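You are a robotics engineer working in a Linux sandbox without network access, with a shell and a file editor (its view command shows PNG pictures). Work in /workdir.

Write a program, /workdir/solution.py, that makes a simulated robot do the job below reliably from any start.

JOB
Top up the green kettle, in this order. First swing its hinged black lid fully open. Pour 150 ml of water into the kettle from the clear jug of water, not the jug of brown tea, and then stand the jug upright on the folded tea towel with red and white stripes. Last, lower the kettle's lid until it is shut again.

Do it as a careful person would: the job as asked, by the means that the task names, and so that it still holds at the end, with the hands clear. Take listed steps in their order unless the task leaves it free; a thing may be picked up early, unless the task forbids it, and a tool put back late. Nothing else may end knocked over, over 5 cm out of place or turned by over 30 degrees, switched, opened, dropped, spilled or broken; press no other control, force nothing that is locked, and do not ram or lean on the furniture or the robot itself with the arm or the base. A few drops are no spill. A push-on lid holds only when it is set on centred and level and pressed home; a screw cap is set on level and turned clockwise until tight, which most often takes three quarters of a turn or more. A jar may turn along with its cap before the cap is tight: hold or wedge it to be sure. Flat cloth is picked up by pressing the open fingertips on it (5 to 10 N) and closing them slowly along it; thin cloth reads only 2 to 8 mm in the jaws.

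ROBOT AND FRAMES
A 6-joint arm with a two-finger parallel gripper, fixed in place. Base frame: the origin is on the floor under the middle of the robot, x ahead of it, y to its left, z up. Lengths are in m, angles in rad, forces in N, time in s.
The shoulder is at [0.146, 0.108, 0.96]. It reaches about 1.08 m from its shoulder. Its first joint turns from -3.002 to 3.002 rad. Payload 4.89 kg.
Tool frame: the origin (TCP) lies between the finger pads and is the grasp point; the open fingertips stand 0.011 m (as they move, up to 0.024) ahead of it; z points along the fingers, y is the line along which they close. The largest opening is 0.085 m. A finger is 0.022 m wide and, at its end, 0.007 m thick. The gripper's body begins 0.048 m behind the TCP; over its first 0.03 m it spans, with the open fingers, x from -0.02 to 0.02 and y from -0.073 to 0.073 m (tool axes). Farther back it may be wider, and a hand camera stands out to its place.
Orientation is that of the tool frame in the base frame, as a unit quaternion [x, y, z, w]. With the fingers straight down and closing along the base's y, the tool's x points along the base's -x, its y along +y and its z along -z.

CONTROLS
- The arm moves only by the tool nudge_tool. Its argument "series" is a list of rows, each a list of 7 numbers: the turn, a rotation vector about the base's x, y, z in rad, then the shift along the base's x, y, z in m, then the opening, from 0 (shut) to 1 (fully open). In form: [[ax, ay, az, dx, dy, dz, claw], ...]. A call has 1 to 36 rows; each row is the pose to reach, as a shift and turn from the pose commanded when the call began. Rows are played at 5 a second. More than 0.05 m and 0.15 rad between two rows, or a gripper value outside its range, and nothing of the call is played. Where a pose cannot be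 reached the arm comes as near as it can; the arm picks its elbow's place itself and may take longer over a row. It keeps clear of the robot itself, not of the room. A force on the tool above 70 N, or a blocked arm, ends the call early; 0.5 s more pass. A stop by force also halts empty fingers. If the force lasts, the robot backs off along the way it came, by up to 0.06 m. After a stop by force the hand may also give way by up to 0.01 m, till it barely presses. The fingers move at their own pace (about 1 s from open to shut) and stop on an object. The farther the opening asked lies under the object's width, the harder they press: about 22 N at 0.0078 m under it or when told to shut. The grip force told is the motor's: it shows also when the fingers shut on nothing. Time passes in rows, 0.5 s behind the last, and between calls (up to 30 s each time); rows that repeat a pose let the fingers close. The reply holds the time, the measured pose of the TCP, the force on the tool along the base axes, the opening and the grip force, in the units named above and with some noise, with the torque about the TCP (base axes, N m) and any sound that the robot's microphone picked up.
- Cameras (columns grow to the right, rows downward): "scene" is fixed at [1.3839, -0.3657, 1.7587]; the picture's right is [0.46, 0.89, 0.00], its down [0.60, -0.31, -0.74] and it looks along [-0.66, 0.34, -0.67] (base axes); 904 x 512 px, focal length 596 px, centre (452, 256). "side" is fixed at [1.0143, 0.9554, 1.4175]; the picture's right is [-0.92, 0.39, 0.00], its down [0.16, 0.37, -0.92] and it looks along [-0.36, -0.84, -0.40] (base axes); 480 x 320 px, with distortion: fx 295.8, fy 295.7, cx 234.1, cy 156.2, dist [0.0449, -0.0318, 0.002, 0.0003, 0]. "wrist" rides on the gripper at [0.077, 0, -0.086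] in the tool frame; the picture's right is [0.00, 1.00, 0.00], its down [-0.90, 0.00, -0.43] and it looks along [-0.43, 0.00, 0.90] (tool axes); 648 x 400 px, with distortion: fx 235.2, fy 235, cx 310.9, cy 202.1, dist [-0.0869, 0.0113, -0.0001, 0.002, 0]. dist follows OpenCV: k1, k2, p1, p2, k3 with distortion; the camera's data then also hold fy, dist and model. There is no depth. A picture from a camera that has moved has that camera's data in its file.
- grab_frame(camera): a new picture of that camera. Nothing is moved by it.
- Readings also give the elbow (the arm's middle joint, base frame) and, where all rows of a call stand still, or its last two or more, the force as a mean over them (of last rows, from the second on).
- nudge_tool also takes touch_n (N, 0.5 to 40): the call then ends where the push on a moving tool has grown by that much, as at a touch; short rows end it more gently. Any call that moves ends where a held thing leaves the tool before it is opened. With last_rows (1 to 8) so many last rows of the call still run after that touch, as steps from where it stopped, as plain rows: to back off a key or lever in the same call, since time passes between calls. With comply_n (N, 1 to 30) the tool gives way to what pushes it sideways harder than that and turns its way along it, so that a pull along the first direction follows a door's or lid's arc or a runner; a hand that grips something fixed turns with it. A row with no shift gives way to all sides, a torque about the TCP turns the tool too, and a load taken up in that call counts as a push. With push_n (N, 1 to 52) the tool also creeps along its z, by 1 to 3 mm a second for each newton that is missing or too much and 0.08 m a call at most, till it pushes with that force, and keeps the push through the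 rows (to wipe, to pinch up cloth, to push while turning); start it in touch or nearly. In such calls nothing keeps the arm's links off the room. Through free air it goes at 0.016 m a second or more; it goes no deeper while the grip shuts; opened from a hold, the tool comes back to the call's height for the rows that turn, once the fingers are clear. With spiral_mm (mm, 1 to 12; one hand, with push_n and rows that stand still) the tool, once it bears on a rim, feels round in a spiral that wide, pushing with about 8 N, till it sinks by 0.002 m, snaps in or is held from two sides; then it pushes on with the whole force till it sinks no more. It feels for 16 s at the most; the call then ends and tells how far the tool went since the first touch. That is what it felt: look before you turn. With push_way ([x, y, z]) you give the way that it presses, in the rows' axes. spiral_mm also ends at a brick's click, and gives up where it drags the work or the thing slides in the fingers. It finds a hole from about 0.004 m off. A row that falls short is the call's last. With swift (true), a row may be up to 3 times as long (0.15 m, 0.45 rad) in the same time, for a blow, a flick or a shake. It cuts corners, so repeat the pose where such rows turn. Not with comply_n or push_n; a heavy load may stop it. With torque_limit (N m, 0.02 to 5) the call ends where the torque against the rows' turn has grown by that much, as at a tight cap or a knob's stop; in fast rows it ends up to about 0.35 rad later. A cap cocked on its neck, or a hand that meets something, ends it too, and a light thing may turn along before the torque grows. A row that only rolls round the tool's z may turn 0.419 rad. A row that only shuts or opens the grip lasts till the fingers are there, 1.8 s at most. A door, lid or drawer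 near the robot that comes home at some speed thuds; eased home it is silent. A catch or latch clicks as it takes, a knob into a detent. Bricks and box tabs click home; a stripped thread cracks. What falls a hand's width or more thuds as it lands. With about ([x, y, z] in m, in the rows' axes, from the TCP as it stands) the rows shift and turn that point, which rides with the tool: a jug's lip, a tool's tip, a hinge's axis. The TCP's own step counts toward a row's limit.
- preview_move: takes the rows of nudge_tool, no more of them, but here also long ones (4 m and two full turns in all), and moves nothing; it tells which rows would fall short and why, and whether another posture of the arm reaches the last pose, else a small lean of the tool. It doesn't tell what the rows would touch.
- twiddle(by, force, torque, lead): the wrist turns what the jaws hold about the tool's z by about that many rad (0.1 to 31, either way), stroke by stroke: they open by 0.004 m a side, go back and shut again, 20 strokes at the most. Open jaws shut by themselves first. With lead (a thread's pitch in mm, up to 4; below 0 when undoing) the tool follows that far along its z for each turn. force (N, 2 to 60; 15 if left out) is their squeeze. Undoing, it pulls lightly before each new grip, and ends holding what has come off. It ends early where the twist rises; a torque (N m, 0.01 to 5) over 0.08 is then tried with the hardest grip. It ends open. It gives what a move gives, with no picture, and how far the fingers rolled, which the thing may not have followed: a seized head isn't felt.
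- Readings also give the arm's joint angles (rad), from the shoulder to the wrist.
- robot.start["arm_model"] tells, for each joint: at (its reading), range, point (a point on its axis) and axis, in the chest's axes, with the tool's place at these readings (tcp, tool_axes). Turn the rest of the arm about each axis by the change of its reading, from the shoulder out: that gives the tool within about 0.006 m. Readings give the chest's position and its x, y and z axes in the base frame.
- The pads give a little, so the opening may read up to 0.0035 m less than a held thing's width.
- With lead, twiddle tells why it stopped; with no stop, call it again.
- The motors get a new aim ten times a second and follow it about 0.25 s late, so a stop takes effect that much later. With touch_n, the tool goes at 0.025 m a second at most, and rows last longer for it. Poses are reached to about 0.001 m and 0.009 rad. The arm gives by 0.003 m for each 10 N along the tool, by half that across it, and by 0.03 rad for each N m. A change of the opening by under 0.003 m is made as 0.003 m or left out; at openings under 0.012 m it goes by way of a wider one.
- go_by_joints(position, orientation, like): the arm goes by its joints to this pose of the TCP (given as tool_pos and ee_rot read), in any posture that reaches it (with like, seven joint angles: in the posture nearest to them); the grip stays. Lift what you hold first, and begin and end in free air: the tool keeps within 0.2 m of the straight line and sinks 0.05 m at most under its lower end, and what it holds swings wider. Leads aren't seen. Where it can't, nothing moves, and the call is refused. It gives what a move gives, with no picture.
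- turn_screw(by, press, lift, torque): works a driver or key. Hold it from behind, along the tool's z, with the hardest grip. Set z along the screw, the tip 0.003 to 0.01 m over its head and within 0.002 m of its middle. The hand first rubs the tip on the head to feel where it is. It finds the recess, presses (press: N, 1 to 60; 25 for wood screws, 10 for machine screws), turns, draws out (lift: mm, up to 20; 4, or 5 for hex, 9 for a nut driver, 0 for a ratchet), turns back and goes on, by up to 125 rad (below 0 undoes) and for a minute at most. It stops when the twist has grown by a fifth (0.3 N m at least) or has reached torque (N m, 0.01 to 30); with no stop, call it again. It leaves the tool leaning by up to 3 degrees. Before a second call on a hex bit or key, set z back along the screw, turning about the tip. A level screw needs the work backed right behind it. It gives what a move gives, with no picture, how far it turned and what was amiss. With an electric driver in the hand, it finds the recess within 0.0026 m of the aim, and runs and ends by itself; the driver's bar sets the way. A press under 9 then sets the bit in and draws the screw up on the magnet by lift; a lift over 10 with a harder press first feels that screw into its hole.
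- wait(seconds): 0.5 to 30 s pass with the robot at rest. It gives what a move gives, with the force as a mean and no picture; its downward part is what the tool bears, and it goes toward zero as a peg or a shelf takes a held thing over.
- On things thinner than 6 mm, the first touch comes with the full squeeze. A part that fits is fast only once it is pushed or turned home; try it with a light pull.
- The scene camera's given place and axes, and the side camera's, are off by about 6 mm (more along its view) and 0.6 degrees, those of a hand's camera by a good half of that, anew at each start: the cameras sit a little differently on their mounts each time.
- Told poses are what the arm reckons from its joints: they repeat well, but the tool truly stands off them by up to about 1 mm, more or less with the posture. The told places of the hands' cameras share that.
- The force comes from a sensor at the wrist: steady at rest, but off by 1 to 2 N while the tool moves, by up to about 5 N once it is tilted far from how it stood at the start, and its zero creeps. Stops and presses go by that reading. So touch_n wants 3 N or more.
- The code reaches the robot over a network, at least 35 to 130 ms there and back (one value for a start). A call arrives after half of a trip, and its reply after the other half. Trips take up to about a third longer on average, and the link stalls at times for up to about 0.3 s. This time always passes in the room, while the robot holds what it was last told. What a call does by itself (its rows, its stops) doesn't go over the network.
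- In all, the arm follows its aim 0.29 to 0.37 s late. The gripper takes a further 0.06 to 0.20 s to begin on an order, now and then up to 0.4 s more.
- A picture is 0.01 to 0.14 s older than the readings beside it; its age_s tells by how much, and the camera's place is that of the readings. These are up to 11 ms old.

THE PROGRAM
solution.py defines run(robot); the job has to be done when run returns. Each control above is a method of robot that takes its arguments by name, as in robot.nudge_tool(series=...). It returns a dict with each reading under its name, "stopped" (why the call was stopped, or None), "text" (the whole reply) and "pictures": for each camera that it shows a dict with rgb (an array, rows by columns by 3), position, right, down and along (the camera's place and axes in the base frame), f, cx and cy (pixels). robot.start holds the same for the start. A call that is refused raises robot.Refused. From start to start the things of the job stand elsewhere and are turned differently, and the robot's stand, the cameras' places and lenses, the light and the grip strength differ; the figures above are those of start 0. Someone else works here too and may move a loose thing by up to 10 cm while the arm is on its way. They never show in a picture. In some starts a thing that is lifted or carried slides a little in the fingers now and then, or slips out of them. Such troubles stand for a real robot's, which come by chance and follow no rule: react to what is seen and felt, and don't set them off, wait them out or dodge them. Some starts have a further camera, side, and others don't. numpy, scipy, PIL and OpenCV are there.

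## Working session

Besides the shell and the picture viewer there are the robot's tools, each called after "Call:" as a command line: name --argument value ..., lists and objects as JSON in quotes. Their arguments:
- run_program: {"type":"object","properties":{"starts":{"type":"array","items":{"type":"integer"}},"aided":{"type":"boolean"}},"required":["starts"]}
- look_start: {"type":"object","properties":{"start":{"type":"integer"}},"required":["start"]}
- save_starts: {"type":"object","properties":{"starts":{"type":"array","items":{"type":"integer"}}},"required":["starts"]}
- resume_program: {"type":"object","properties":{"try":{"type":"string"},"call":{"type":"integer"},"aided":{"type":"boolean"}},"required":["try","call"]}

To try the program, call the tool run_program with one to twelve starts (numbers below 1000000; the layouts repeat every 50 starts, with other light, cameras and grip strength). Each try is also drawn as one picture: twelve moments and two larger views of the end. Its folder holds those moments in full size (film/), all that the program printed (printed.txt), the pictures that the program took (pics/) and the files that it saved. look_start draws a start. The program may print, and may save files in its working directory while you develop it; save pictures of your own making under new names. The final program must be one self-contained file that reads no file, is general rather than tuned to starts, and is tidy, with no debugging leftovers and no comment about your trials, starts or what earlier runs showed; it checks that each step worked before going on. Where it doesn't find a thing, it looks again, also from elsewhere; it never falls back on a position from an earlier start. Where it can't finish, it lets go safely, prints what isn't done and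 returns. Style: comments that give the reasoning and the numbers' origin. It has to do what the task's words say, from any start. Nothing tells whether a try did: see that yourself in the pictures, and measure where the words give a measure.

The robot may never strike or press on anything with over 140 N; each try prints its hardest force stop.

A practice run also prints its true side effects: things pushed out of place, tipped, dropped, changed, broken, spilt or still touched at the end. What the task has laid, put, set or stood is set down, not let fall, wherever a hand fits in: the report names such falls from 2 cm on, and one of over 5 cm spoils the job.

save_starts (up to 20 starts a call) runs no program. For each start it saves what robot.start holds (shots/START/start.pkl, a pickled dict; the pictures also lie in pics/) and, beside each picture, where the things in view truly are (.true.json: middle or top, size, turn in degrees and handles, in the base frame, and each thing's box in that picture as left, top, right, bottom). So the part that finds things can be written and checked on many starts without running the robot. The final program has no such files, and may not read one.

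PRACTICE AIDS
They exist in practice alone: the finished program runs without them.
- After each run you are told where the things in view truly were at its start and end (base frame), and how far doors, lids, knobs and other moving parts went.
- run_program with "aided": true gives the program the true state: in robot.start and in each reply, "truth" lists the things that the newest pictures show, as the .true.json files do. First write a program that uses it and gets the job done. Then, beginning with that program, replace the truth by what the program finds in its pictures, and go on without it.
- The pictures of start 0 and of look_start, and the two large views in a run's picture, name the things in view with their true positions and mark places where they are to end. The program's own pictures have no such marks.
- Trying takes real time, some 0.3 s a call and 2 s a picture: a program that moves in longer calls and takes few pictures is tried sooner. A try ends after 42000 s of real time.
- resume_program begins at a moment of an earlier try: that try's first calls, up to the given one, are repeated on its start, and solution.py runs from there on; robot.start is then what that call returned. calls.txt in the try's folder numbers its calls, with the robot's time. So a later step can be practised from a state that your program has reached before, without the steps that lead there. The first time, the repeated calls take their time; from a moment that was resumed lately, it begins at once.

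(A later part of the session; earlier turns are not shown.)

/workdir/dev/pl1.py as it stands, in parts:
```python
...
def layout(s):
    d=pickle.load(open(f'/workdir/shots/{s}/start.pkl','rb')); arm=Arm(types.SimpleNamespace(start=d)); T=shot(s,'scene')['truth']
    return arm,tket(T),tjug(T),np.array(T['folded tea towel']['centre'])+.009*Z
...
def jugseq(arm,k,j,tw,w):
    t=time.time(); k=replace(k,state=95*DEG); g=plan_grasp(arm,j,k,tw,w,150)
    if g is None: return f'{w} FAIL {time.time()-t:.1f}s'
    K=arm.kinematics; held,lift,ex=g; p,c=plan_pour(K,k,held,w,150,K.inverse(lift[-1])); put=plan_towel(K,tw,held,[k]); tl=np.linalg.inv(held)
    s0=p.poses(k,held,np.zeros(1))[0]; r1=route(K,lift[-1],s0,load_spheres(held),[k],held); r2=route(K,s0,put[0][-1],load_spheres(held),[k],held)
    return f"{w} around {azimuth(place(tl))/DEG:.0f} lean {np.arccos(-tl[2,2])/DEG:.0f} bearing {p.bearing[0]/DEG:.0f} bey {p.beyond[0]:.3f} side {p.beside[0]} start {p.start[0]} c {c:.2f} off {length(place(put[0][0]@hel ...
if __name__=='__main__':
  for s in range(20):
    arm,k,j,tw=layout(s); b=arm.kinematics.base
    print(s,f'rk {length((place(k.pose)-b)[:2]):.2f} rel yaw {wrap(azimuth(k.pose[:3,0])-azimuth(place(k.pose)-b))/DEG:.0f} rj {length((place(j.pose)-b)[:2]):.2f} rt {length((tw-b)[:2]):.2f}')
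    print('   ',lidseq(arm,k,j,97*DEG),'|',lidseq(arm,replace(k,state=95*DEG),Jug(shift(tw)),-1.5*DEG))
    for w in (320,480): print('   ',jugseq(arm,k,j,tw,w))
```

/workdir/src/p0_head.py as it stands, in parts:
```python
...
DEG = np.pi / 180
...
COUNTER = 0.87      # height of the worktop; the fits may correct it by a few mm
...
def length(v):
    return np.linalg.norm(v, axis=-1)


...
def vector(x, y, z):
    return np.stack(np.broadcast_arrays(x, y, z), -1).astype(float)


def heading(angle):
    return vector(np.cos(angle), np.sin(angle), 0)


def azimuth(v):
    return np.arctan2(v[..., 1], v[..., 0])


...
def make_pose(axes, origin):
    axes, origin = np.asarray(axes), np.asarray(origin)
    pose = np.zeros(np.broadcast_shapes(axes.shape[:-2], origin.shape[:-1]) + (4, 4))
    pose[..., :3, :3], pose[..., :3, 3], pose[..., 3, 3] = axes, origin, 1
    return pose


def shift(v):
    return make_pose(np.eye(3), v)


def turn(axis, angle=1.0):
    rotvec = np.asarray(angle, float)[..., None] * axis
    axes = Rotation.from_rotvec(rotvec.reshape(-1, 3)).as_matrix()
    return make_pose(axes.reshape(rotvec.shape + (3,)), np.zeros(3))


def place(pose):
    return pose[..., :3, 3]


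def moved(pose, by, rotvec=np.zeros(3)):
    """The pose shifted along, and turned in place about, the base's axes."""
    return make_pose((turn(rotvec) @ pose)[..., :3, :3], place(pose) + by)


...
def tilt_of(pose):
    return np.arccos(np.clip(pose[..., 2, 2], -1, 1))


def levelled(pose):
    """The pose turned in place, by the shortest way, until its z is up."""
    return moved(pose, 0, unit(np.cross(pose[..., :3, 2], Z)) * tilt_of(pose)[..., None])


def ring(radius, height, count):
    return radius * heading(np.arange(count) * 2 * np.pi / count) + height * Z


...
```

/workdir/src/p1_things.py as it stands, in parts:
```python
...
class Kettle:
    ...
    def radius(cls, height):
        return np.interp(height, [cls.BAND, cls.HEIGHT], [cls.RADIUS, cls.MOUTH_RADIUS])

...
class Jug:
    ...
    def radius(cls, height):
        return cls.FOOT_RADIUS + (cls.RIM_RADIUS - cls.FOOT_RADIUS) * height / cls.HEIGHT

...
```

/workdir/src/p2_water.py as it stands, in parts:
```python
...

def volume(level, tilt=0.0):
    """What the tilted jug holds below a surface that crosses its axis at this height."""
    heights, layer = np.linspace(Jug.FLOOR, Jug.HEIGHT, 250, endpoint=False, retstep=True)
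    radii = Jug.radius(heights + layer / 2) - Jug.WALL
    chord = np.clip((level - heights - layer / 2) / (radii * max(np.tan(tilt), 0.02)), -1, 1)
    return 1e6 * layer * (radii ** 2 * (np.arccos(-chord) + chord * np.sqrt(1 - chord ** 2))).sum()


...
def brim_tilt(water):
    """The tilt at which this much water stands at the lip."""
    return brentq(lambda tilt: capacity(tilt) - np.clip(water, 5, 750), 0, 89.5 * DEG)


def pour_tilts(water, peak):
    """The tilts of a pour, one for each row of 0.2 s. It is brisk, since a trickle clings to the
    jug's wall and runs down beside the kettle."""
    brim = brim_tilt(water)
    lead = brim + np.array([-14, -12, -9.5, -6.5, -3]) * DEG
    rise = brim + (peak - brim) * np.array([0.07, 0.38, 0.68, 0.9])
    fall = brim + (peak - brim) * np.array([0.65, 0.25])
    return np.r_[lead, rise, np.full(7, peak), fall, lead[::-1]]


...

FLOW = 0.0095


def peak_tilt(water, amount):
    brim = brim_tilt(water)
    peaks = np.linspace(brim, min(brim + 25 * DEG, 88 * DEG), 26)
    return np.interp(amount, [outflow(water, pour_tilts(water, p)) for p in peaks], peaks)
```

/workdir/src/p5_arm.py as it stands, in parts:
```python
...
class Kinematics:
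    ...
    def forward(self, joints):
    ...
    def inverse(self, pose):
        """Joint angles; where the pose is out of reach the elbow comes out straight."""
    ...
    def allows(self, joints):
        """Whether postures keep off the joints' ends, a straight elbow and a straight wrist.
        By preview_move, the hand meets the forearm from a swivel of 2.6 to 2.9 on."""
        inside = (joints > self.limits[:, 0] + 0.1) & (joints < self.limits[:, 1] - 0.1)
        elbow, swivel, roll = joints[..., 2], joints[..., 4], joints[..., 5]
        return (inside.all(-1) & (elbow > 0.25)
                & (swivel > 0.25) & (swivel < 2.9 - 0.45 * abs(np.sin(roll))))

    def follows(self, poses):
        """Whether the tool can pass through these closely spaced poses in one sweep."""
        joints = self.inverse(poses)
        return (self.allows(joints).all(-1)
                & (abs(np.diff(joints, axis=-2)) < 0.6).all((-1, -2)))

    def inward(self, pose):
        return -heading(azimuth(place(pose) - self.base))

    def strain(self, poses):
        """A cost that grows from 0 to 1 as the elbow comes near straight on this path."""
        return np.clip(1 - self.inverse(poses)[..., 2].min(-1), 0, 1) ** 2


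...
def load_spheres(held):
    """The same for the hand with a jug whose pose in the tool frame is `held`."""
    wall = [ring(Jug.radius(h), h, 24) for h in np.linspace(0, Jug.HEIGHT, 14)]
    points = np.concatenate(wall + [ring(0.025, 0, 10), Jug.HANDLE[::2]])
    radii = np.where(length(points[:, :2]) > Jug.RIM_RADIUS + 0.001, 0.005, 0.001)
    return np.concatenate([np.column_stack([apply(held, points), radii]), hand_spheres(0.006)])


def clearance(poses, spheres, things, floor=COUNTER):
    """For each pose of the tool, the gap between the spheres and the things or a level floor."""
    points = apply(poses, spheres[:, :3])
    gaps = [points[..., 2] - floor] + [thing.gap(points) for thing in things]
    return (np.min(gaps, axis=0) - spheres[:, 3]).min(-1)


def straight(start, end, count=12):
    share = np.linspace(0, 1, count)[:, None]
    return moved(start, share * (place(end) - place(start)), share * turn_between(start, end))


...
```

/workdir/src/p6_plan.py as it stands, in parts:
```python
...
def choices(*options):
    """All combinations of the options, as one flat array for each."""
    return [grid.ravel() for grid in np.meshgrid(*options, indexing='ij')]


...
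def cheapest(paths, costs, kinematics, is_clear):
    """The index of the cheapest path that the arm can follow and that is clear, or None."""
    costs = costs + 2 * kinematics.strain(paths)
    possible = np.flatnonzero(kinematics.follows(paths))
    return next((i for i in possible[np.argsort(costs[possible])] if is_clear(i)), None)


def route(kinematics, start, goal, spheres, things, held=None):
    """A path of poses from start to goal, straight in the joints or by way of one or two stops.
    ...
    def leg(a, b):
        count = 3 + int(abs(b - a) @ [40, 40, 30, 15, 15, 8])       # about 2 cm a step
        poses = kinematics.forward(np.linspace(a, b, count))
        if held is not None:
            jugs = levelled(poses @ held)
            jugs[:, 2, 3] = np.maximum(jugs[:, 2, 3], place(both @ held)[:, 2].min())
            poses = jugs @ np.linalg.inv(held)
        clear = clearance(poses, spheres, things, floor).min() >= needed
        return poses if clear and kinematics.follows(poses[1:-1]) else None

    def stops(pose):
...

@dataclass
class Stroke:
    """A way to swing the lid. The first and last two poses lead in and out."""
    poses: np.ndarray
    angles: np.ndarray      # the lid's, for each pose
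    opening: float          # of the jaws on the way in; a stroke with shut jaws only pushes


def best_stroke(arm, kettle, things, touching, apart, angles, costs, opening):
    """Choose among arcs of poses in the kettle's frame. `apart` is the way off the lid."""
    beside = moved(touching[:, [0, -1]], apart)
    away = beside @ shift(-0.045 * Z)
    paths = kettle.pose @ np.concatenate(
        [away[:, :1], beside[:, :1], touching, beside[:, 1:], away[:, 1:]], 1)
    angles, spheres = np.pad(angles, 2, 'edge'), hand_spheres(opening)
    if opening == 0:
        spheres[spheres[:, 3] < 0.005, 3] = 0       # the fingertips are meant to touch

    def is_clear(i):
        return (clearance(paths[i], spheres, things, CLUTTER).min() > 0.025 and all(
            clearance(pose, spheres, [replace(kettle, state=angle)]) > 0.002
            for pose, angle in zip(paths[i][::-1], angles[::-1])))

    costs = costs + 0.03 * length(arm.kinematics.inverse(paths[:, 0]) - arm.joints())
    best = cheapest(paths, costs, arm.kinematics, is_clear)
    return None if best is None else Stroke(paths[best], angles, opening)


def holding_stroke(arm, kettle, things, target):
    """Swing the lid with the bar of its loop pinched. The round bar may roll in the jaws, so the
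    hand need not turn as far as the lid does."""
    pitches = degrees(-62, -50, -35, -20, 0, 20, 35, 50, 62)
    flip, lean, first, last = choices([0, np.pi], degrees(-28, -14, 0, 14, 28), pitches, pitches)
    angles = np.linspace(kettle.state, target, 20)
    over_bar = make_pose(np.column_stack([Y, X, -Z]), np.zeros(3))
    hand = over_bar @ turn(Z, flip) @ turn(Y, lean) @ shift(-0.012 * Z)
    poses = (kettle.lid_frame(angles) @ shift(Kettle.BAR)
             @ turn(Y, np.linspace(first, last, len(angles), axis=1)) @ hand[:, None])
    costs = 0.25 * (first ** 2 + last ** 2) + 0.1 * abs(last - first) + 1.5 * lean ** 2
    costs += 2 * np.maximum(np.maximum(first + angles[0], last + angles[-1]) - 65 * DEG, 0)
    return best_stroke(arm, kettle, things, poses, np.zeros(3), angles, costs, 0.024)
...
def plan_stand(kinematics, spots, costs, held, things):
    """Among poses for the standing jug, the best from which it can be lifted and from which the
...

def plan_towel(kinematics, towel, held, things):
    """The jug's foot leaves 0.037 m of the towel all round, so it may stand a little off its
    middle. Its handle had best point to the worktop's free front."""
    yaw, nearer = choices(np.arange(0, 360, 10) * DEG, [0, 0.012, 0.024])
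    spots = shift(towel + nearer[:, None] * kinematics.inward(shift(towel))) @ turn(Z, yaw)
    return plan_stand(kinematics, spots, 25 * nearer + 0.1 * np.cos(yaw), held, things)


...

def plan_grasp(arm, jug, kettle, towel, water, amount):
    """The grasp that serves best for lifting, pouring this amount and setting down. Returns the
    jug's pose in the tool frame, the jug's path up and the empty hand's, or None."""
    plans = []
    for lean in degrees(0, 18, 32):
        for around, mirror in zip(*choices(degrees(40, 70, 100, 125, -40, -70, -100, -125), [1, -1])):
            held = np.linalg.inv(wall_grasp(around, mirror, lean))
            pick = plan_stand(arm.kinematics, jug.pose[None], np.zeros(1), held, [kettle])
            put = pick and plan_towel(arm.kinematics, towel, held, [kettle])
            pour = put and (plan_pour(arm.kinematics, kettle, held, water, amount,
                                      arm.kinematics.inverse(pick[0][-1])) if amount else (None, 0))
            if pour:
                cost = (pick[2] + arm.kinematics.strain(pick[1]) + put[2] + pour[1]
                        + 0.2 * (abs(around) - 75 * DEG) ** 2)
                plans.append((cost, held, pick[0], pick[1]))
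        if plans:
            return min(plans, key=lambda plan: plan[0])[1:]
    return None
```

```bash
cd /workdir && python - <<'EOF'
s=open('src/p6_plan.py').read()
old=s[s.index('@dataclass\nclass Pour:'):s.index('def plan_grasp')]
new='''@dataclass
class Pour:
    """Where the jug's lip, the part of its rim opposite the jaws, is at each tilt. Places count
    from the middle of the kettle's mouth. The fields may be columns of choices."""
    held: np.ndarray
    brim: float             # the tilt at which the water reaches the lip
    bearing: float          # the way that the water runs
    beyond: float           # how far the pouring lip is past the middle
    beside: float           # and how far to the left of it
    start: np.ndarray = 0   # the upright jug's lip
    short: np.ndarray = 0   # how far the poised jug's lip is from its pouring place

    BEYOND = 0.006          # the stream curls back under the lip before it falls
    GAP = 0.012             # between the jug's wall and the kettle's rim
    EARLY = 3 * DEG         # the lip is in place this long before the water reaches it

    def lips(self, tilts):
        # The wall slopes down behind the lip by 90 degrees less the tilt and its 4 of taper.
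        slope = np.maximum(86 * DEG - np.maximum(tilts, self.brim - self.EARLY), 0)
        height = (Kettle.MOUTH_RADIUS + self.beyond) * np.tan(slope) + self.GAP / np.cos(slope)
        to_go = np.maximum(self.brim - self.EARLY - tilts, 0) / (POISE - self.EARLY)
        return (place(turn(Z, self.bearing) @ shift(vector(self.beyond, self.beside, height)))
                + to_go[:, None] * self.short)

    def poses(self, kettle, tilts, lips=None):
        tool = np.linalg.inv(self.held)
        lips = place(kettle.pose) + Kettle.HEIGHT * Z + (self.lips(tilts) if lips is None else lips)
        return (shift(lips) @ turn(Z, self.bearing) @ turn(Y, tilts)
                @ shift([-Jug.RIM_RADIUS, 0, -Jug.HEIGHT])
                @ turn(Z, np.pi - azimuth(place(tool))) @ tool)

    def approach(self, kettle):
        """From upright to poised. The tilting comes early, since it brings the wrist in reach."""
        share = np.linspace(0, 1, 12)
        tilts = (self.brim - POISE) * np.minimum(1.5 * share, 1)
        lips = self.start + share[:, None] * (self.lips(tilts[-1:]) - self.start)
        return self.poses(kettle, tilts, lips)


def plan_pour(kinematics, kettle, held, water, amount, near):
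    """The best way to pour that begins near these joint angles, and its cost, or None.
    The hand passes over the kettle, so the water has to run roughly along the open lid."""
    brim, spheres = brim_tilt(water), load_spheres(held)
    tilts = np.linspace(brim - Pour.EARLY, peak_tilt(water, amount) + 3 * DEG, 3)
    bearing, beyond, beside = (column[:, None] for column in choices(
        np.arange(0, 360, 5) * DEG, [Pour.BEYOND, Pour.BEYOND - 0.012], [0, 0.008, -0.008]))
    paths = Pour(held, brim, bearing, beyond, beside).poses(kettle, tilts)
    costs = (50 * (Pour.BEYOND - beyond) + 20 * abs(beside)
             + 2 * (heading(bearing) @ kettle.pose[:3, 0]) ** 2)[:, 0] + 2 * kinematics.strain(paths)
    costs += 0.15 * length((kinematics.inverse(paths[:, 0]) - near)[:, :5])
    possible = np.flatnonzero(kinematics.follows(paths))

    around, away, raised = choices(np.arange(0, 360, 30) * DEG, [0.13, 0.2], [0, 0.03, 0.06])
    starts = away[:, None] * heading(around) + (0.075 + 1.5 * raised[:, None]) * Z
    shorts = 0.02 * heading(around) + raised[:, None] * Z
    for i in possible[np.argsort(costs[possible])]:
        if not keeps_clear(paths[i], spheres, [kettle], 0.009):
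            continue
        pour = Pour(held, brim, bearing[i], beyond[i], beside[i], starts[:, None], shorts[:, None])
        ways = pour.approach(kettle)
        efforts = away + raised + abs(kinematics.inverse(ways[:, 0]) - near) @ [0.5, 0, 0, 0, 0, 0.04]
        best = cheapest(ways, efforts, kinematics, lambda way: keeps_clear(
            ways[way][::-1], spheres, [kettle], np.linspace(0.009, 0.03, ways.shape[1])))
        if best is not None:
            return replace(pour, start=starts[best], short=shorts[best]), costs[i] + efforts[best]
    return None


'''
open('src/p6_plan.py','w').write(s.replace(old,new))
s=open('src/p5_arm.py').read()
s=s.replace('''def straight(start, end''','''def keeps_clear(poses, spheres, things, margins, floor=COUNTER):
    return all(clearance(pose, spheres, things, floor) >= margin
               for pose, margin in zip(poses, np.broadcast_to(margins, len(poses))))


def straight(start, end''')
s=s.replace("ring(Jug.radius(h), h, 24) for h in np.linspace(0, Jug.HEIGHT, 14)","ring(Jug.radius(h), h, 20) for h in np.linspace(0, Jug.HEIGHT, 11)")
open('src/p5_arm.py','w').write(s)
s=open('src/p2_water.py').read()
s=s.replace("FLOW = 0.0095\n\n\n","")
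s=s.replace('''def volume(level''','''POISE = 14 * DEG    # a pour begins and ends this far short of the tilt at which water runs out
FLOW = 0.0095       # see outflow


def volume(level''',1)
s=s.replace("lead = brim + np.array([-14, -12, -9.5, -6.5, -3]) * DEG","lead = brim - POISE * np.array([1, 0.86, 0.68, 0.46, 0.21])")
open('src/p2_water.py','w').write(s)
s=open('dev/pl1.py').read()
s=s.replace("s0=p.poses(k,held,np.zeros(1))[0]","s0=p.approach(k)[0]").replace("route(K,s0,put","route(K,lift[-1],put").replace("start {p.start[0]}","start {p.start} up {p.short[2]}")
s=s.replace("    print('   ',lidseq","    if 'lid' in sys.argv: print('   ',lidseq").replace("for s in range(20):","for s in [int(a) for a in sys.argv[1:] if a.isdigit()] or range(20):")
open('dev/pl1.py','w').write(s)
EOF
cd dev && (python pl1.py 0 1 2 3 4 5 6 7 8 9 > /tmp/a.txt & python pl1.py 10 11 12 13 14 15 16 17 18 19 > /tmp/b.txt; wait; cat /tmp/a.txt /tmp/b.txt)
```

```text
0 rk 0.83 rel yaw 156 rj 0.83 rt 0.87
    320 around 100 lean 32 bearing 230 bey 0.006 side 0.008 start [0.07 0.11 0.16] up 0.06 c 0.96 off 0.000 routes 51 FAIL 3.0s
    480 around -70 lean 18 bearing 60 bey 0.006 side 0.0 start [-0.11 -0.07  0.12] up 0.03 c 1.52 off 0.000 routes 211 36 2.8s
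1 rk 0.66 rel yaw 0 rj 0.67 rt 0.72
    320 around -70 lean 4 bearing 245 bey 0.006 side 0.0 start [-0.06  0.11  0.12] up 0.03 c 0.41 off 0.000 routes 41 51 0.7s
    480 around -70 lean 4 bearing 250 bey 0.006 side 0.0 start [-0.06  0.11  0.12] up 0.03 c 0.38 off 0.000 routes 44 51 0.6s
2 rk 0.82 rel yaw -177 rj 0.83 rt 0.91
    320 FAIL 2.1s
    480 around 40 lean 18 bearing 255 bey 0.006 side 0.0 start [-0.06  0.11  0.12] up 0.03 c 0.57 off 0.000 routes 39 FAIL 1.6s
3 rk 0.70 rel yaw -84 rj 0.77 rt 0.89
    320 around -70 lean 4 bearing 215 bey -0.006 side -0.008 start [-0.1   0.17  0.12] up 0.03 c 2.39 off 0.000 routes 40 68 1.4s
    480 around -70 lean 4 bearing 215 bey 0.006 side -0.008 start [-0.11  0.06  0.16] up 0.06 c 1.77 off 0.000 routes 55 68 1.2s
4 rk 0.72 rel yaw 164 rj 0.69 rt 0.87
    320 around 70 lean 4 bearing 235 bey 0.006 side 0.0 start [-0.1  -0.17  0.16] up 0.06 c 0.72 off 0.000 routes 109 102 1.2s
    480 around 100 lean 4 bearing 235 bey 0.006 side 0.0 start [0.   0.13 0.12] up 0.03 c 0.38 off 0.000 routes 48 87 0.9s
5 rk 0.67 rel yaw -10 rj 0.75 rt 0.90
    320 around 40 lean 4 bearing 250 bey 0.006 side 0.0 start [-0.06  0.11  0.12] up 0.03 c 0.39 off 0.012 routes 34 62 0.7s
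    480 around 40 lean 4 bearing 250 bey 0.006 side 0.0 start [-0.06  0.11  0.12] up 0.03 c 0.36 off 0.012 routes 34 62 0.7s
6 rk 0.73 rel yaw -73 rj 0.67 rt 0.84
    320 around 70 lean 4 bearing 215 bey 0.006 side -0.008 start [-0.1   0.17  0.12] up 0.03 c 1.46 off 0.000 routes 26 68 1.0s
    480 around 70 lean 4 bearing 215 bey 0.006 side -0.008 start [-0.1   0.17  0.12] up 0.03 c 1.41 off 0.000 routes 26 68 1.1s
7 rk 0.66 rel yaw 64 rj 0.60 rt 0.85
    320 around 70 lean 4 bearing 110 bey 0.006 side 0.0 start [-0.11  0.06  0.16] up 0.06 c 0.86 off 0.000 routes 81 88 0.9s
    480 around 70 lean 4 bearing 110 bey 0.006 side 0.0 start [-0.11  0.06  0.16] up 0.06 c 0.81 off 0.000 routes 81 88 0.9s
8 rk 0.68 rel yaw 10 rj 0.72 rt 0.73
    320 around 70 lean 4 bearing 85 bey 0.006 side 0.0 start [-0.06  0.11  0.16] up 0.06 c 0.50 off 0.000 routes 43 27 0.5s
    480 around -70 lean 4 bearing 265 bey 0.006 side 0.0 start [-0.06  0.11  0.12] up 0.03 c 0.40 off 0.000 routes 30 25 0.5s
9 rk 0.69 rel yaw -58 rj 0.78 rt 0.85
    320 around 40 lean 4 bearing 220 bey 0.006 side 0.0 start [-0.1   0.17  0.12] up 0.03 c 1.31 off 0.000 routes 66 40 1.1s
    480 around 40 lean 4 bearing 220 bey 0.006 side 0.0 start [-0.1   0.17  0.12] up 0.03 c 1.27 off 0.000 routes 66 40 0.9s
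10 rk 0.75 rel yaw 102 rj 0.63 rt 0.73
    320 around 40 lean 18 bearing 115 bey 0.006 side 0.008 start [-0.17  0.1   0.16] up 0.06 c 2.21 off 0.000 routes 31 88 2.6s
    480 around 70 lean 4 bearing 115 bey 0.006 side 0.008 start [-0.17  0.1   0.16] up 0.06 c 2.20 off 0.000 routes 37 50 1.4s
11 rk 0.74 rel yaw -48 rj 0.75 rt 0.88
    320 around 40 lean 4 bearing 220 bey 0.006 side 0.0 start [-0.1   0.17  0.12] up 0.03 c 0.79 off 0.000 routes 41 84 1.0s
    480 around 70 lean 4 bearing 220 bey 0.006 side 0.0 start [-0.1   0.17  0.12] up 0.03 c 0.75 off 0.000 routes 40 104 1.0s
12 rk 0.66 rel yaw 37 rj 0.67 rt 0.79
    320 around -40 lean 4 bearing 100 bey 0.006 side 0.0 start [-0.06  0.11  0.16] up 0.06 c 0.60 off 0.000 routes 64 73 0.9s
    480 around -40 lean 4 bearing 100 bey 0.006 side 0.0 start [-0.06  0.11  0.16] up 0.06 c 0.54 off 0.000 routes 64 73 0.8s
13 rk 0.73 rel yaw -145 rj 0.63 rt 0.73
    320 around -100 lean 4 bearing 100 bey 0.006 side 0.0 start [0.   0.2  0.16] up 0.06 c 0.70 off 0.000 routes 52 50 1.0s
    480 around -100 lean 4 bearing 100 bey 0.006 side 0.0 start [0.   0.2  0.16] up 0.06 c 0.65 off 0.000 routes 52 50 1.1s
14 rk 0.75 rel yaw -71 rj 0.77 rt 0.74
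    320 around -70 lean 4 bearing 215 bey 0.006 side -0.008 start [-0.1   0.17  0.12] up 0.03 c 1.32 off 0.000 routes 28 44 0.5s
    480 around -70 lean 4 bearing 215 bey 0.006 side -0.008 start [-0.1   0.17  0.12] up 0.03 c 1.28 off 0.000 routes 28 44 0.6s
15 rk 0.77 rel yaw -177 rj 0.72 rt 0.78
    320 around -40 lean 4 bearing 235 bey 0.006 side 0.0 start [-0.1   0.17  0.16] up 0.06 c 0.70 off 0.000 routes 18 48 0.9s
    480 around -70 lean 4 bearing 90 bey 0.006 side 0.0 start [-0.17 -0.1   0.16] up 0.06 c 1.10 off 0.000 routes 100 56 1.3s
16 rk 0.61 rel yaw 85 rj 0.60 rt 0.86
    320 around 70 lean 4 bearing 30 bey -0.006 side -0.008 start [-0.11  0.06  0.12] up 0.03 c 3.68 off 0.000 routes 80 77 2.0s
    480 around -70 lean 4 bearing 115 bey 0.006 side 0.008 start [-0.11  0.06  0.16] up 0.06 c 1.93 off 0.000 routes 68 70 1.5s
17 rk 0.64 rel yaw -173 rj 0.66 rt 0.84
    320 around 70 lean 4 bearing 265 bey 0.006 side 0.0 start [0.   0.13 0.12] up 0.03 c 0.41 off 0.000 routes 33 68 0.8s
    480 around 70 lean 4 bearing 265 bey 0.006 side 0.0 start [0.   0.13 0.12] up 0.03 c 0.37 off 0.000 routes 33 68 0.8s
18 rk 0.77 rel yaw -82 rj 0.65 rt 0.85
    320 around 70 lean 4 bearing 215 bey 0.006 side -0.008 start [-0.17  0.1   0.16] up 0.06 c 1.56 off 0.000 routes 35 67 0.9s
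    480 around 70 lean 4 bearing 215 bey 0.006 side -0.008 start [-0.1   0.17  0.12] up 0.03 c 1.47 off 0.000 routes 47 67 1.0s
19 rk 0.77 rel yaw 102 rj 0.76 rt 0.78
    320 around -70 lean 18 bearing 115 bey 0.006 side 0.008 start [-0.11  0.06  0.16] up 0.06 c 2.03 off 0.000 routes 86 125 2.3s
    480 around -70 lean 4 bearing 115 bey 0.006 side 0.008 start [-0.2   0.    0.16] up 0.06 c 2.17 off 0.000 routes 83 62 1.2s
```

```bash
cd /workdir/dev && cat > pl4.py <<'EOF'
from pl1 import *
for s,w in ((0,320),(2,480)):
    arm,k,j,tw=layout(s); K=arm.kinematics; k=replace(k,state=95*DEG); held,lift,ex=plan_grasp(arm,j,k,tw,w,150); put=plan_towel(K,tw,held,[k])
    a,b=lift[-1],put[0][-1]; print(K.inverse(a),K.inverse(b),place(a@held),place(b@held))
    A=moved(a,0.27*K.inward(a)+0.1*Z);B=moved(b,0.27*K.inward(b)+0.1*Z)
    for p,q in ((a,A),(A,B),(B,b)):
        P=K.forward(np.linspace(K.inverse(p),K.inverse(q),12)); J=levelled(P@held); J[:,2,3]=np.maximum(J[:,2,3],place(a@held)[2]); P2=J@np.linalg.inv(held)
        print(np.c_[K.inverse(P2),K.allows(K.inverse(P2)),place(J),tilt_of(P@held)/DEG,clearance(P2,load_spheres(held),[k],0)])
EOF
python pl4.py
```

```text
[ 0.26  0.77  0.72  1.88  1.99 -2.5 ] [0.21 0.68 0.81 1.58 1.01 1.61] [0.86 0.21 1.  ] [0.81 0.42 1.  ]
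[[ 0.26  0.77  0.72  1.88  1.99 -2.5   1.    0.86  0.21  1.    0.    0.45]
 [ 0.26  0.71  0.79  1.89  1.99 -2.5   1.    0.84  0.21  1.02  0.    0.44]
 [ 0.25  0.64  0.86  1.9   1.98 -2.5   1.    0.82  0.2   1.04  0.    0.43]
 [ 0.25  0.58  0.93  1.9   1.98 -2.5   1.    0.8   0.19  1.05  0.    0.42]
 [ 0.25  0.51  1.    1.91  1.98 -2.51  1.    0.78  0.19  1.06  0.    0.41]
 [ 0.25  0.45  1.07  1.91  1.98 -2.51  1.    0.76  0.18  1.07  0.    0.4 ]
 [ 0.25  0.38  1.14  1.92  1.98 -2.51  1.    0.73  0.17  1.08  0.    0.39]
 [ 0.24  0.32  1.21  1.93  1.98 -2.51  1.    0.71  0.16  1.09  0.    0.38]
 [ 0.24  0.25  1.28  1.93  1.98 -2.51  1.    0.68  0.16  1.1   0.    0.38]
 [ 0.24  0.19  1.35  1.94  1.98 -2.52  1.    0.66  0.15  1.1   0.    0.37]
 [ 0.24  0.12  1.42  1.94  1.98 -2.52  1.    0.63  0.14  1.1   0.    0.37]
 [ 0.24  0.06  1.49  1.95  1.98 -2.52  1.    0.61  0.13  1.1   0.    0.36]]
[[ 0.24  0.06  1.49  1.95  1.98 -2.52  1.    0.61  0.13  1.1   0.    0.36]
 [ 0.33  0.18  1.35  1.74  2.1  -2.1   1.    0.6   0.18  1.09 12.76  0.4 ]
 [ 0.39  0.34  1.11  1.42  2.13 -1.66  1.    0.59  0.22  1.08 24.02  0.43]
 [ 0.4   0.53  0.76  1.05  2.08 -1.24  1.    0.6   0.26  1.08 33.24  0.47]
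 [ 0.37  0.85  0.15  0.58  1.97 -0.87  0.    0.6   0.28  1.09 39.89  0.52]
 [ 0.31  0.92  0.    0.41  1.81 -0.53  0.    0.62  0.3   1.1  43.47  0.54]
 [ 0.24  0.91  0.    0.35  1.63 -0.23  0.    0.63  0.31  1.11 43.66  0.52]
 [ 0.17  0.89  0.    0.34  1.45  0.06  0.    0.64  0.31  1.11 40.41  0.5 ]
 [ 0.1   0.67  0.38  0.56  1.29  0.35  1.    0.64  0.3   1.11 33.95  0.49]
 [ 0.05  0.4   0.85  0.87  1.15  0.66  1.    0.63  0.3   1.11 24.71  0.47]
 [ 0.02  0.18  1.19  1.15  1.05  1.01  1.    0.61  0.29  1.11 13.21  0.46]
 [ 0.03 -0.01  1.45  1.43  1.01  1.4   1.    0.58  0.29  1.1   0.    0.49]]
[[ 0.03 -0.01  1.45  1.43  1.01  1.4   1.    0.58  0.29  1.1   0.    0.49]
 [ 0.05  0.06  1.39  1.44  1.01  1.42  1.    0.61  0.3   1.1   0.05  0.49]
 [ 0.06  0.12  1.34  1.45  1.01  1.44  1.    0.63  0.31  1.1   0.08  0.49]
 [ 0.08  0.18  1.28  1.47  1.01  1.46  1.    0.65  0.32  1.1   0.11  0.49]
 [ 0.1   0.24  1.22  1.48  1.01  1.48  1.    0.68  0.33  1.09  0.13  0.49]
 [ 0.11  0.3   1.16  1.5   1.01  1.5   1.    0.7   0.34  1.08  0.14  0.49]
 [ 0.13  0.37  1.1   1.51  1.01  1.52  1.    0.72  0.35  1.07  0.14  0.49]
 [ 0.14  0.43  1.04  1.52  1.01  1.53  1.    0.74  0.37  1.06  0.13  0.5 ]
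 [ 0.16  0.49  0.98  1.54  1.01  1.55  1.    0.76  0.38  1.05  0.11  0.5 ]
 [ 0.18  0.56  0.93  1.55  1.01  1.57  1.    0.78  0.39  1.04  0.08  0.51]
 [ 0.19  0.62  0.87  1.56  1.01  1.59  1.    0.8   0.41  1.02  0.05  0.52]
 [ 0.21  0.68  0.81  1.58  1.01  1.61  1.    0.81  0.43  1.    0.    0.53]]
[ 0.14  0.96  0.26  1.43  1.82 -2.49] [0.24 0.85 0.48 1.56 1.35 2.17] [0.88 0.15 1.  ] [0.89 0.36 1.  ]
[[ 0.14  0.96  0.26  1.43  1.82 -2.49  1.    0.88  0.15  1.01  0.    0.07]
 [ 0.14  0.89  0.35  1.45  1.82 -2.5   1.    0.86  0.15  1.02  0.    0.07]
 [ 0.14  0.81  0.45  1.47  1.82 -2.5   1.    0.84  0.14  1.04  0.    0.06]
 [ 0.13  0.74  0.54  1.49  1.82 -2.51  1.    0.83  0.14  1.06  0.    0.05]
 [ 0.13  0.66  0.64  1.51  1.82 -2.51  1.    0.8   0.13  1.07  0.    0.05]
 [ 0.12  0.59  0.73  1.53  1.82 -2.51  1.    0.78  0.13  1.08  0.    0.05]
 [ 0.12  0.51  0.83  1.55  1.82 -2.52  1.    0.76  0.12  1.09  0.    0.05]
 [ 0.12  0.43  0.92  1.57  1.81 -2.52  1.    0.73  0.11  1.1   0.    0.06]
 [ 0.11  0.36  1.02  1.59  1.81 -2.53  1.    0.7   0.11  1.1   0.    0.08]
 [ 0.11  0.28  1.11  1.61  1.81 -2.53  1.    0.67  0.1   1.11  0.    0.1 ]
 [ 0.1   0.21  1.21  1.63  1.81 -2.53  1.    0.65  0.1   1.11  0.    0.12]
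 [ 0.1   0.13  1.3   1.65  1.81 -2.54  1.    0.62  0.09  1.1   0.    0.13]]
[[ 0.1   0.13  1.3   1.65  1.81 -2.54  1.    0.62  0.09  1.1   0.    0.13]
 [ 0.17  0.25  1.15  1.48  1.88 -2.07  1.    0.61  0.13  1.1   8.99  0.14]
 [ 0.2   0.39  0.93  1.26  1.89 -1.62  1.    0.62  0.17  1.09 16.93  0.14]
 [ 0.2   0.55  0.66  1.02  1.84 -1.19  1.    0.63  0.21  1.09 23.37  0.15]
 [ 0.18  0.72  0.32  0.77  1.75 -0.8   1.    0.64  0.23  1.1  27.92  0.17]
 [ 0.14  0.87  0.    0.56  1.64 -0.42  0.    0.66  0.25  1.11 30.28  0.19]
 [ 0.1   0.86  0.    0.54  1.51 -0.05  0.    0.68  0.26  1.11 30.28  0.19]
 [ 0.06  0.63  0.42  0.78  1.4   0.33  1.    0.69  0.26  1.12 27.92  0.2 ]
 [ 0.03  0.45  0.73  1.    1.31  0.72  1.    0.69  0.25  1.12 23.37  0.2 ]
 [ 0.03  0.3   0.99  1.23  1.26  1.14  1.    0.69  0.25  1.12 16.93  0.2 ]
 [ 0.06  0.17  1.2   1.45  1.26  1.59  1.    0.67  0.24  1.11  9.    0.2 ]
 [ 0.13  0.09  1.35  1.65  1.32  2.06  1.    0.65  0.25  1.1   0.    0.22]]
[[0.13 0.09 1.35 1.65 1.32 2.06 1.   0.65 0.25 1.1  0.   0.22]
 [0.14 0.15 1.27 1.64 1.33 2.07 1.   0.67 0.26 1.11 0.01 0.21]
 [0.15 0.22 1.19 1.63 1.33 2.08 1.   0.7  0.27 1.1  0.02 0.21]
 [0.16 0.29 1.11 1.62 1.33 2.09 1.   0.73 0.27 1.1  0.02 0.21]
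 [0.17 0.36 1.04 1.62 1.33 2.1  1.   0.75 0.29 1.09 0.03 0.21]
 [0.18 0.43 0.96 1.61 1.33 2.11 1.   0.77 0.3  1.09 0.03 0.21]
 [0.19 0.5  0.88 1.6  1.34 2.12 1.   0.8  0.31 1.08 0.03 0.22]
 [0.2  0.57 0.8  1.59 1.34 2.13 1.   0.82 0.32 1.07 0.03 0.23]
 [0.21 0.64 0.72 1.59 1.34 2.14 1.   0.84 0.33 1.05 0.02 0.24]
 [0.22 0.71 0.64 1.58 1.34 2.15 1.   0.86 0.34 1.04 0.02 0.26]
 [0.23 0.78 0.56 1.57 1.35 2.16 1.   0.88 0.35 1.02 0.01 0.27]
 [0.24 0.85 0.48 1.56 1.35 2.17 1.   0.89 0.36 1.   0.   0.28]]
```

```bash
cd /workdir && python - <<'EOF'
s=open('src/p6_plan.py').read()
s=s.replace('''            jugs = levelled(poses @ held)
            jugs[:, 2, 3] = np.maximum(jugs[:, 2, 3], place(both @ held)[:, 2].min())
            poses = jugs @ np.linalg.inv(held)
        clear = clearance(poses, spheres, things, floor).min() >= needed
        return poses if clear and kinematics.follows(poses[1:-1]) else None
''','''            at_wrist = make_pose(held[:3, :3], -kinematics.hand * Z)
            poses = levelled(poses @ at_wrist) @ np.linalg.inv(at_wrist)
            poses[:, 2, 3] = np.maximum(poses[:, 2, 3], both[:, 2, 3].min())
        possible = kinematics.follows(poses[1:-1])
        return poses if possible and keeps_clear(poses, spheres, things, needed, floor) else None
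''')
s=s.replace('''def plan_towel(kinematics, towel, held, things):''','''def plan_towel(kinematics, towel, held, things, near):''')
s=s.replace('''    return plan_stand(kinematics, spots, 25 * nearer + 0.1 * np.cos(yaw), held, things)''',
'''    spin = abs(kinematics.inverse(spots @ np.linalg.inv(held)) - near)[:, 5]
    return plan_stand(kinematics, spots, 25 * nearer + 0.1 * (np.cos(yaw) + spin), held, things)''')
s=s.replace('''    short: np.ndarray = 0   # how far the poised jug's lip is from its pouring place
''','''    short: np.ndarray = 0   # how far the poised jug's lip is from its pouring place
    haste: float = 1        # how much faster the jug tilts than it travels on the way there
''')
s=s.replace('''        """From upright to poised. The tilting comes early, since it brings the wrist in reach."""
        share = np.linspace(0, 1, 12)
        tilts = (self.brim - POISE) * np.minimum(1.5 * share, 1)
        lips = self.start + share[:, None] * (self.lips(tilts[-1:]) - self.start)
        return self.poses(kettle, tilts, lips)
''','''        """The tool's poses from upright to poised."""
        share, poised = np.linspace(0, 1, 12), np.array([self.brim - POISE])
        lips = self.start + share[:, None] * (self.lips(poised) - self.start)
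        return self.poses(kettle, poised * np.minimum(self.haste * share, 1), lips)
''')
old=s[s.index("    around, away, raised = choices"):s.index("def plan_grasp")]
new='''    around, away, raised, haste = choices(np.arange(0, 360, 30) * DEG, [0.13, 0.2],
                                          [0, 0.03, 0.06], [1, 1.6])
    starts = away[:, None] * heading(around) + (0.075 + 1.5 * raised[:, None]) * Z
    shorts = 0.025 * heading(around) + raised[:, None] * Z
    for i in possible[np.argsort(costs[possible])]:
        if not keeps_clear(paths[i], spheres, [kettle], 0.009):
            continue
        way = (held, brim, bearing[i], beyond[i], beside[i])
        approaches = Pour(*way, starts[:, None], shorts[:, None], haste[:, None]).approach(kettle)
        efforts = away + raised + 0.5 * abs(kinematics.inverse(approaches[:, 0]) - near)[:, 0]
        j = cheapest(approaches, efforts, kinematics, lambda j: keeps_clear(
            approaches[j][::-1], spheres, [kettle], np.linspace(0.009, 0.03, len(approaches[j]))))
        if j is not None:
            return Pour(*way, starts[j], shorts[j], haste[j]), costs[i] + efforts[j]
    return None


'''
s=s.replace(old,new)
s=s.replace('''            put = pick and plan_towel(arm.kinematics, towel, held, [kettle])
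            pour = put and (plan_pour(arm.kinematics, kettle, held, water, amount,
                                      arm.kinematics.inverse(pick[0][-1])) if amount else (None, 0))
''','''            near = arm.kinematics.inverse(jug.pose @ np.linalg.inv(held))
            put = pick and plan_towel(arm.kinematics, towel, held, [kettle], near)
            pour = put and (plan_pour(arm.kinematics, kettle, held, water, amount, near)
                            if amount else (None, 0))
''')
open('src/p6_plan.py','w').write(s)
s=open('dev/pl1.py').read()
s=s.replace("plan_towel(K,tw,held,[k])","plan_towel(K,tw,held,[k],K.inverse(lift[-1]))").replace("up {p.short[2]}","up {p.short[2]} h {p.haste}")
open('dev/pl1.py','w').write(s)
EOF
cd dev && (python pl1.py 0 1 2 3 4 5 6 7 8 9 > /tmp/a.txt & python pl1.py 10 11 12 13 14 15 16 17 18 19 > /tmp/b.txt; wait; cat /tmp/a.txt /tmp/b.txt) | grep -v "lean 4 .*bey 0.006 .*routes [0-9]* [0-9]"
```

```text
0 rk 0.83 rel yaw 156 rj 0.83 rt 0.87
    320 around 100 lean 32 bearing 230 bey 0.006 side 0.008 start [0.07 0.11 0.16] up 0.06 h 1.0 c 0.95 off 0.000 routes 51 27 2.1s
    480 around -70 lean 18 bearing 60 bey 0.006 side 0.0 start [-0.07 -0.11  0.07] up 0.0 h 1.0 c 1.26 off 0.000 routes 165 27 2.3s
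1 rk 0.66 rel yaw 0 rj 0.67 rt 0.72
2 rk 0.82 rel yaw -177 rj 0.83 rt 0.91
    320 around 125 lean 4 bearing 255 bey -0.006 side 0.0 start [-0.1   0.17  0.07] up 0.0 h 1.6 c 1.75 off 0.000 routes 24 32 1.0s
    480 around 100 lean 18 bearing 255 bey 0.006 side 0.0 start [-0.06  0.11  0.12] up 0.03 h 1.6 c 0.48 off 0.000 routes 92 42 1.6s
3 rk 0.70 rel yaw -84 rj 0.77 rt 0.89
    320 around -70 lean 4 bearing 215 bey -0.006 side -0.008 start [-0.1   0.17  0.12] up 0.03 h 1.6 c 2.28 off 0.000 routes 40 65 1.3s
4 rk 0.72 rel yaw 164 rj 0.69 rt 0.87
5 rk 0.67 rel yaw -10 rj 0.75 rt 0.90
6 rk 0.73 rel yaw -73 rj 0.67 rt 0.84
7 rk 0.66 rel yaw 64 rj 0.60 rt 0.85
8 rk 0.68 rel yaw 10 rj 0.72 rt 0.73
9 rk 0.69 rel yaw -58 rj 0.78 rt 0.85
10 rk 0.75 rel yaw 102 rj 0.63 rt 0.73
    320 around -70 lean 18 bearing 115 bey 0.006 side 0.008 start [-0.13  0.    0.16] up 0.06 h 1.0 c 2.21 off 0.000 routes 128 40 2.6s
11 rk 0.74 rel yaw -48 rj 0.75 rt 0.88
12 rk 0.66 rel yaw 37 rj 0.67 rt 0.79
13 rk 0.73 rel yaw -145 rj 0.63 rt 0.73
14 rk 0.75 rel yaw -71 rj 0.77 rt 0.74
15 rk 0.77 rel yaw -177 rj 0.72 rt 0.78
16 rk 0.61 rel yaw 85 rj 0.60 rt 0.86
    320 around 70 lean 4 bearing 30 bey -0.006 side -0.008 start [-0.11  0.06  0.12] up 0.03 h 1.6 c 3.60 off 0.000 routes 80 74 1.9s
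17 rk 0.64 rel yaw -173 rj 0.66 rt 0.84
18 rk 0.77 rel yaw -82 rj 0.65 rt 0.85
19 rk 0.77 rel yaw 102 rj 0.76 rt 0.78
    320 around -70 lean 18 bearing 115 bey 0.006 side 0.008 start [-0.11  0.06  0.16] up 0.06 h 1.0 c 2.00 off 0.000 routes 86 21 2.1s
```

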